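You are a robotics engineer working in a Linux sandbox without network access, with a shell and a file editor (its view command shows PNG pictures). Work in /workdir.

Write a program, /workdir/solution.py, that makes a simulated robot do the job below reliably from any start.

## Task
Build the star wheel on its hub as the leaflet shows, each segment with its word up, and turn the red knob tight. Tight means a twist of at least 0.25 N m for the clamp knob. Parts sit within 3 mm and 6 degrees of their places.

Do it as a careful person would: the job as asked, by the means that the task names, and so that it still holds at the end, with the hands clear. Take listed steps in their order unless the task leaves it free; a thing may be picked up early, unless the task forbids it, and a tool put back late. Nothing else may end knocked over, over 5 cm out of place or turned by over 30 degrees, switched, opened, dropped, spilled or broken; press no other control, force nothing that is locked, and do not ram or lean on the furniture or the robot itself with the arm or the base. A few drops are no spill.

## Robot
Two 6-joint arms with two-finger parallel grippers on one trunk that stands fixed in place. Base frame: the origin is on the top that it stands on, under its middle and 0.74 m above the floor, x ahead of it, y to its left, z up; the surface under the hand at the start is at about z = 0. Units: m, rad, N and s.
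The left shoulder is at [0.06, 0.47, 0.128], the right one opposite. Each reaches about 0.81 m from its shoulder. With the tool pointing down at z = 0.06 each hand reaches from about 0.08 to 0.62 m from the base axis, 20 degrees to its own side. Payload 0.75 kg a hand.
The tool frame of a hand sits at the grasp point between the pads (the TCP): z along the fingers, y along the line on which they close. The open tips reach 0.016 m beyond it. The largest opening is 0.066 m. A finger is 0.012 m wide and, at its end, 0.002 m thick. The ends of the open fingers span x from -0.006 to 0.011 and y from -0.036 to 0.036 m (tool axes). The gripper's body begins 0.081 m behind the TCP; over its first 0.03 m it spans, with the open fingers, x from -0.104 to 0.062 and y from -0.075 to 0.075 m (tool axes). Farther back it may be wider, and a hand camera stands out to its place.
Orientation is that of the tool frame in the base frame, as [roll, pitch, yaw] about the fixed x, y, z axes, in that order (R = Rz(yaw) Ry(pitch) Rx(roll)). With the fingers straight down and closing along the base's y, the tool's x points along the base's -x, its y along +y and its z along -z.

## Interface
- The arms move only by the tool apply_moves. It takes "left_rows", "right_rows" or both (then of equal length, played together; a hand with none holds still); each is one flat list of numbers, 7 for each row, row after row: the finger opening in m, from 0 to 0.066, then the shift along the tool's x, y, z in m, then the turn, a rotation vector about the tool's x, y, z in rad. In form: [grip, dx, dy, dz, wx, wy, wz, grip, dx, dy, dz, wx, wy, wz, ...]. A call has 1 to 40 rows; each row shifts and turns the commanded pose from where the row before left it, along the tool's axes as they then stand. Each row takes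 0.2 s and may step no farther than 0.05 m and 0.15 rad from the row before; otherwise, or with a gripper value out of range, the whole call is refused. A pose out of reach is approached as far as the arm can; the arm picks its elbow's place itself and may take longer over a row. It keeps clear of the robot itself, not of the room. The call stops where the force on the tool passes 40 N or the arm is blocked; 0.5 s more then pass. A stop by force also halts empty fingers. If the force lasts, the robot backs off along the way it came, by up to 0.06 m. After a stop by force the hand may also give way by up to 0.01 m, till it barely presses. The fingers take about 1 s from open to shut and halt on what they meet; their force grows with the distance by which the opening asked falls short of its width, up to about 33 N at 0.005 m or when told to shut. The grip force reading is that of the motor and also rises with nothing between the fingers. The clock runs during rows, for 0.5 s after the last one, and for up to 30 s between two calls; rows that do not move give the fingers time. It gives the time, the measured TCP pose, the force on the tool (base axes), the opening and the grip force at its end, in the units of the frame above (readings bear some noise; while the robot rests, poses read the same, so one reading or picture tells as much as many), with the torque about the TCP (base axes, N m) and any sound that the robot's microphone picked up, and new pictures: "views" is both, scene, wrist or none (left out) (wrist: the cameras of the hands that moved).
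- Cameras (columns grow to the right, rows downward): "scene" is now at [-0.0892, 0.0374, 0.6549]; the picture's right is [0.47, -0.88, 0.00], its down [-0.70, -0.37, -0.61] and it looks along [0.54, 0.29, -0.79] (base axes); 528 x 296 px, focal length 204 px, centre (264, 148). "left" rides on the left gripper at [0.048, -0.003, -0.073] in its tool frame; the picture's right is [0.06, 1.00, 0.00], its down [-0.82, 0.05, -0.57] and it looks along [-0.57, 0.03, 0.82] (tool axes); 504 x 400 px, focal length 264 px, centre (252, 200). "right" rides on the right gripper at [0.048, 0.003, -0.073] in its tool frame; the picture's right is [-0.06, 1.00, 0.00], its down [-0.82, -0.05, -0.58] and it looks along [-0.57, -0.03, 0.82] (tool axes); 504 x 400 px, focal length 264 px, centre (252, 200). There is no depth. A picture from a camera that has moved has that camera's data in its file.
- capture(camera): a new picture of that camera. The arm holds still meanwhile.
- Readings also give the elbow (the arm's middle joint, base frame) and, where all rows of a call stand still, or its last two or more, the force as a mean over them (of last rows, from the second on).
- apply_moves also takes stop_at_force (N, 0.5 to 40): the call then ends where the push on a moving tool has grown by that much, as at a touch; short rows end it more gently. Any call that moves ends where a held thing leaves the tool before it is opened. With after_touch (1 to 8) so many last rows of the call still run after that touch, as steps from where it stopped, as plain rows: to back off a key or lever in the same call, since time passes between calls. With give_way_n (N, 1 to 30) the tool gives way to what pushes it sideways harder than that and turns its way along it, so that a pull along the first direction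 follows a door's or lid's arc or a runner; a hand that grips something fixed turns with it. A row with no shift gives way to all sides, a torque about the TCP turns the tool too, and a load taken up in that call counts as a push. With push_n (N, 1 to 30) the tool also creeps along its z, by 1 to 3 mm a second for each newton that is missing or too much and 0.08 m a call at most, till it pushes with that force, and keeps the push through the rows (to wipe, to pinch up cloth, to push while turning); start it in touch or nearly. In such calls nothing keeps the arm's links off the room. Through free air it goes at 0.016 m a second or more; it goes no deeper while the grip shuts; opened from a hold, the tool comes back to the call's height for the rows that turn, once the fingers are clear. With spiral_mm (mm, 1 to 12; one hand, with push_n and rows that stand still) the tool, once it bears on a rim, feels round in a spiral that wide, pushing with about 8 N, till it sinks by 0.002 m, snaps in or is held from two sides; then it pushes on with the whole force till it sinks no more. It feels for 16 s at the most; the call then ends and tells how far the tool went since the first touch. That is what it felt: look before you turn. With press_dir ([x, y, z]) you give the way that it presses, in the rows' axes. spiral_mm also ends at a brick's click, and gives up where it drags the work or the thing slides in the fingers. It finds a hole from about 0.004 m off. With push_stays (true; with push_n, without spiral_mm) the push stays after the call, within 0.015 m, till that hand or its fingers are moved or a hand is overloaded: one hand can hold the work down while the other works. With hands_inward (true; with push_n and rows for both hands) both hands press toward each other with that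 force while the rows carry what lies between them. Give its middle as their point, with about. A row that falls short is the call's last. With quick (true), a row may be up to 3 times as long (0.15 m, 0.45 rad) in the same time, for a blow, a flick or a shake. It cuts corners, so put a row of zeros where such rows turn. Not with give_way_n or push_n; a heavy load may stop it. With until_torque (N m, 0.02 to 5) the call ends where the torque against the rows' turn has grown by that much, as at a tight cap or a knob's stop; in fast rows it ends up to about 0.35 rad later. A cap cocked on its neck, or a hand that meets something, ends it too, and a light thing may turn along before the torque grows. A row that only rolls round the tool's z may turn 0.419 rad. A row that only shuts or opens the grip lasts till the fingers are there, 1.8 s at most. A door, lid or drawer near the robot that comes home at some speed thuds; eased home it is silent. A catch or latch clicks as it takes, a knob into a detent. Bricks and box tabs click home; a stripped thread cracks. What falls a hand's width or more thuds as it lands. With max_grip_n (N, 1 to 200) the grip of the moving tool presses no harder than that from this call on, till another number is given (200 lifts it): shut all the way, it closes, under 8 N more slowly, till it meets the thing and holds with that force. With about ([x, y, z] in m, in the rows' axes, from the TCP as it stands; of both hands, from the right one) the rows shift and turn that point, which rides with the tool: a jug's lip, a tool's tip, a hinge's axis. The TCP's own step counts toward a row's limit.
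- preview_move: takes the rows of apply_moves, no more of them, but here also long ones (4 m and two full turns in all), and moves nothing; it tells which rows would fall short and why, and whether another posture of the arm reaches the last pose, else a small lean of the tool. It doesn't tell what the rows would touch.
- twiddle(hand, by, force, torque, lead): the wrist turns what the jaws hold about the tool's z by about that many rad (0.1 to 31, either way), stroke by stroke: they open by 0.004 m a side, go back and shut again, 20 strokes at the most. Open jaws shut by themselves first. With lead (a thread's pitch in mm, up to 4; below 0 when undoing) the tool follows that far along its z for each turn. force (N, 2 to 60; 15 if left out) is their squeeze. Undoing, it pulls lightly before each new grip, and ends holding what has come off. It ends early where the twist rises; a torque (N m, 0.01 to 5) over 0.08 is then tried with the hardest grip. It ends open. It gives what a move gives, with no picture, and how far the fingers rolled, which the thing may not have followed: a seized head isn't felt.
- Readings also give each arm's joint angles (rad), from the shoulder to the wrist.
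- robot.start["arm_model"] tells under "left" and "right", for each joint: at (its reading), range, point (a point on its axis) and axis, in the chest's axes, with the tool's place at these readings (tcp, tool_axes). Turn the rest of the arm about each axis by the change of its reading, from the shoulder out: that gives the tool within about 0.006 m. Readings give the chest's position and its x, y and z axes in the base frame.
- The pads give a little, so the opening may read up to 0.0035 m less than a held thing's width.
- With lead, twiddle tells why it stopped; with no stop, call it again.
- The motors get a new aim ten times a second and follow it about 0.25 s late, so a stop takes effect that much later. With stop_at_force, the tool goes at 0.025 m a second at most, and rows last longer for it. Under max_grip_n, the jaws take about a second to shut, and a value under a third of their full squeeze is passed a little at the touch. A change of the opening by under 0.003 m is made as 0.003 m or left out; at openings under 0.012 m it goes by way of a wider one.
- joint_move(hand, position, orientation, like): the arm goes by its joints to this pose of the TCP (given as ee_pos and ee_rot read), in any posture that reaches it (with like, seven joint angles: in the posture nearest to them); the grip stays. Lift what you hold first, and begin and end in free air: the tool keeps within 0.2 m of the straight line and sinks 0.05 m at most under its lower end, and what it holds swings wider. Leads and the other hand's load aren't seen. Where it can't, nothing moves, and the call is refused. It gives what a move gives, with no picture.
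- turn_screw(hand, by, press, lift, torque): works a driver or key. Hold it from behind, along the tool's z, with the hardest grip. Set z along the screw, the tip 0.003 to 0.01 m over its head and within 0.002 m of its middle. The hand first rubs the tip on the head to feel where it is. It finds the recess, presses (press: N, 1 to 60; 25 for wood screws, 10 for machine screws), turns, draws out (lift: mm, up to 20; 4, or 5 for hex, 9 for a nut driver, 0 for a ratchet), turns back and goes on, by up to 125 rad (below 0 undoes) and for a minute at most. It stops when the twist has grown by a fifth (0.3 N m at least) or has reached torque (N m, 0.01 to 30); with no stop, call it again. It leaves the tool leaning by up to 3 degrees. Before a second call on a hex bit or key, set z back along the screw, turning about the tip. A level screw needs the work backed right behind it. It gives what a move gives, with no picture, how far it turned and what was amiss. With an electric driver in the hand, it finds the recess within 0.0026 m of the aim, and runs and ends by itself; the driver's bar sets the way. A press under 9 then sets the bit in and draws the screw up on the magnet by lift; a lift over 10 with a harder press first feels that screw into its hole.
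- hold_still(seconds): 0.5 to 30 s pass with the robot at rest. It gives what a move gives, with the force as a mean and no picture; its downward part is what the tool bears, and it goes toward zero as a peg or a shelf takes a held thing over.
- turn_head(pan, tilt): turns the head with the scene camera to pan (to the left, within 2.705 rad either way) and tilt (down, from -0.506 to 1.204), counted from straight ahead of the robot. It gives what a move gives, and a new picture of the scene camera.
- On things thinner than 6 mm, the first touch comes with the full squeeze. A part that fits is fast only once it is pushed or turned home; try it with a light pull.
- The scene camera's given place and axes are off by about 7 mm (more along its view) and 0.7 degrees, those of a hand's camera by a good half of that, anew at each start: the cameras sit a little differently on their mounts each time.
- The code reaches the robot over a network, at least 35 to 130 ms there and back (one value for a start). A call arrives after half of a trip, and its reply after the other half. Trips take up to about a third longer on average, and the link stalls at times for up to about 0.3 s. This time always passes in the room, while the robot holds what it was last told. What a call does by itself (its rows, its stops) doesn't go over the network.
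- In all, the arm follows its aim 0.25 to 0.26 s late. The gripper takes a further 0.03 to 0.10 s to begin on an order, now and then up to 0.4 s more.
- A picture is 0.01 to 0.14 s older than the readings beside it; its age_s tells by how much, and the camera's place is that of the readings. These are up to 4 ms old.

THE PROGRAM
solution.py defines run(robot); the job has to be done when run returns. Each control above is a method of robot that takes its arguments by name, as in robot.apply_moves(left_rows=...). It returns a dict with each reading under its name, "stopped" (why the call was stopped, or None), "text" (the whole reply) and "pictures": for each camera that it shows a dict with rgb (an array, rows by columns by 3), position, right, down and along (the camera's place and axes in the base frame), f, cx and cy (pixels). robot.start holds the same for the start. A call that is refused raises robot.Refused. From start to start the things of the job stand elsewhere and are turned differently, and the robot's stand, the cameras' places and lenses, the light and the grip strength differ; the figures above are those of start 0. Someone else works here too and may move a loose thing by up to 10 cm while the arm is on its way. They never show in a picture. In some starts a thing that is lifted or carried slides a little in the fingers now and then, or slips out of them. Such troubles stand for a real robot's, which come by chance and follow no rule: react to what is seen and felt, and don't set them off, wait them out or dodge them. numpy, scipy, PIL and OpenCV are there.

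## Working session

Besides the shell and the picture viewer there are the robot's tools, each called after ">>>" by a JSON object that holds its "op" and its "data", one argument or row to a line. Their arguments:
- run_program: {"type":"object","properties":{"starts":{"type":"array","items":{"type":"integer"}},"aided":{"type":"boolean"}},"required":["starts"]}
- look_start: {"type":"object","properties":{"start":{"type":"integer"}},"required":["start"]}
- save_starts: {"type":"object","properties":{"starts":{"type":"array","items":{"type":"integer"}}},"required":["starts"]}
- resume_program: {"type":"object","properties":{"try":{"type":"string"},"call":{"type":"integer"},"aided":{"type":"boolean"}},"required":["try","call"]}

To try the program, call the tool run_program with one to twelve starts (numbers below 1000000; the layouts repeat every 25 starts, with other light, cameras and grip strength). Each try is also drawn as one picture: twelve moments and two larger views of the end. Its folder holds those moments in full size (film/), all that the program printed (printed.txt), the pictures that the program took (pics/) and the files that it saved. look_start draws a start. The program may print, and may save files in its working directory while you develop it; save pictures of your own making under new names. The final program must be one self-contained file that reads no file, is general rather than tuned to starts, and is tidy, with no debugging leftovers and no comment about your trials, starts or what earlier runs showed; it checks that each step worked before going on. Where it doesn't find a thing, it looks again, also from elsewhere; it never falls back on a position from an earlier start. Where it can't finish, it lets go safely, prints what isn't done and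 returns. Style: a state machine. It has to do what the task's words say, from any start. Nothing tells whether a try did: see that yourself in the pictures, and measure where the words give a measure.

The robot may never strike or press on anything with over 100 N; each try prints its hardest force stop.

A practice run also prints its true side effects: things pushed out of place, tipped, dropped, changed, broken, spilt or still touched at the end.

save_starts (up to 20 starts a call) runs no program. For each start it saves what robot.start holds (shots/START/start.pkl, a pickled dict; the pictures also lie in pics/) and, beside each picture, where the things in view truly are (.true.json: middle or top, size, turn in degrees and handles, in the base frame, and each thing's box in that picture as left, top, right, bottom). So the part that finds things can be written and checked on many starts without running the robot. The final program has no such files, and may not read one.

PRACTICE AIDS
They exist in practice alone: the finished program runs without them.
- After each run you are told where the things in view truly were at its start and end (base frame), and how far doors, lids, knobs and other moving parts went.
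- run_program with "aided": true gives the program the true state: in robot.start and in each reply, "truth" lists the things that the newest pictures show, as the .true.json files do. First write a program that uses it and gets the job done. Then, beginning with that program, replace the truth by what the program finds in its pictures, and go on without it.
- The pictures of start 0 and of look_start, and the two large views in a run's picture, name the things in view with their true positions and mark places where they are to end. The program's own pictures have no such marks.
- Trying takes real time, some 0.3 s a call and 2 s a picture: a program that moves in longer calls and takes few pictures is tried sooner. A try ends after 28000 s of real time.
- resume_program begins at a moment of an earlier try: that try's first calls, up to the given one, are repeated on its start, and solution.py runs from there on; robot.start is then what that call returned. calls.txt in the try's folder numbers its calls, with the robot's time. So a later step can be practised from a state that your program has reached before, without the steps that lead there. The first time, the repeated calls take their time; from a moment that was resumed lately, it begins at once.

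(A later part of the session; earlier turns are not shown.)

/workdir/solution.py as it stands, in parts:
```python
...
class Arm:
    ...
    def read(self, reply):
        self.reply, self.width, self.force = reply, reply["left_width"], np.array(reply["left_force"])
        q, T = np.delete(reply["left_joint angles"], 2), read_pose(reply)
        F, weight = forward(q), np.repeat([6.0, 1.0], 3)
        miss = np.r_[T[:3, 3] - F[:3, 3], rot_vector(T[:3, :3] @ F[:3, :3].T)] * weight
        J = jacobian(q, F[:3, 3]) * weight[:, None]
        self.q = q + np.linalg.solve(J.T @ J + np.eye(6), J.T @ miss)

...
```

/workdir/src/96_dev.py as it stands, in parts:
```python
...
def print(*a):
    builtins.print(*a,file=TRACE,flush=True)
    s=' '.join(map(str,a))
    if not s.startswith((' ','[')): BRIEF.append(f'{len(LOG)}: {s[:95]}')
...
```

```bash
cd /workdir && sed -n 1,40p solution.py && echo ... && grep -n -i "trial\|earlier run\|debug\|todo\|fixme\|truth\|practice\|start [0-9]\|imwrite\|np.save\|np.load\|imread" solution.py; grep -n "print(" solution.py; python3 - <<'E'
import ast,re
s=open('/workdir/solution.py').read();t=ast.parse(s)
names=[n.name for n in ast.walk(t) if isinstance(n,(ast.FunctionDef,ast.ClassDef))]
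for n in t.body:
    if isinstance(n,ast.Assign):
        for x in ast.walk(n.targets[0]):
            if isinstance(x,ast.Name): names.append(x.id)
    if isinstance(n,(ast.Import,ast.ImportFrom)):
        names+=[(a.asname or a.name).split('.')[0] for a in n.names]
print('used once:',[n for n in set(names) if len(re.findall(r'\b'+n+r'\b',s,re.I))<2 and not n.startswith('__')])
E
```

```text
"""Builds the star wheel on its hub with the left arm and turns the clamp knob tight.

The scene camera finds the things roughly.  The hand camera measures them by their edges, and the same
measurements calibrate the arm.  Job, at the end of the file, is the state machine.
"""
import collections
import copy
import enum
import functools
import itertools

import cv2
import numpy as np
from scipy.spatial.transform import Rotation

PI = np.pi
UP = np.array([0.0, 0.0, 1.0])
DOWN = np.diag([-1.0, 1.0, -1.0])
IDENTITY = np.eye(4)


# ---------------------------------------------------------------- poses

def rot_x(a):
    c, s = np.cos(a), np.sin(a)
    return np.array([[1.0, 0, 0], [0, c, -s], [0, s, c]])


def rot_y(a):
    c, s = np.cos(a), np.sin(a)
    return np.array([[c, 0, s], [0, 1.0, 0], [-s, 0, c]])


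def rot_z(a):
    c, s = np.cos(a), np.sin(a)
    return np.array([[c, -s, 0], [s, c, 0], [0, 0, 1.0]])


def rot_matrix(vector):
    return cv2.Rodrigues(np.array(vector, float))[0]
...
2063:                print(f"{state.name}: {trouble}")
2200:            print(f"The {NAMES[thing.kind]} is no longer where it was.")
2344:        print(f"The {NAMES[kind]} isn't on the hub.")
2418:        print(f"The star wheel is built and its knob is tight ({self.twist:.2f} N m).")
2450:                print(f"GIVE_UP: {trouble}")
2453:                print(f"Not done: {NEEDED[kind] - self.bench.count_seated(kind)} x {NAMES[kind]} not on the hub.")
2455:            print("Not done: the knob isn't tight.")
used once: []
```

```bash
cd /workdir && python3 tools/words.py 056 && cp view/a.png view/b.png && python3 tools/teeth.py 056 12024,0.381,0.22,164 && python3 - <<'E'
import cv2,numpy as np
a=cv2.imread('view/b.png')[:250,:750];b=cv2.imread('view/a.png')
b=np.pad(b,((0,0),(0,a.shape[1]-b.shape[1]),(0,0)))
cv2.imwrite('view/c.png',np.vstack([a,b]))
E
cmp solution.py final_v6.py && echo same; cat runs/05[456]_*/printed.txt | grep -c "left the tool"; grep -l "left the tool" runs/05[456]_*/printed.txt | wc -l; grep -h "is built" runs/05[456]_*/printed.txt | sort | uniq -c
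```

```text
same
13
7
      2 The star wheel is built and its knob is tight (0.40 N m).
     10 The star wheel is built and its knob is tight (0.41 N m).
      1 The star wheel is built and its knob is tight (0.42 N m).
      5 The star wheel is built and its knob is tight (0.43 N m).
      1 The star wheel is built and its knob is tight (0.44 N m).
      2 The star wheel is built and its knob is tight (0.45 N m).
      2 The star wheel is built and its knob is tight (0.46 N m).
      2 The star wheel is built and its knob is tight (0.48 N m).
```

View /workdir/view/c.png

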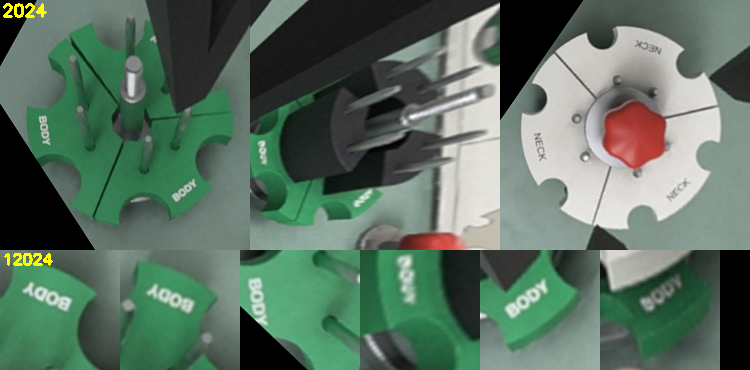

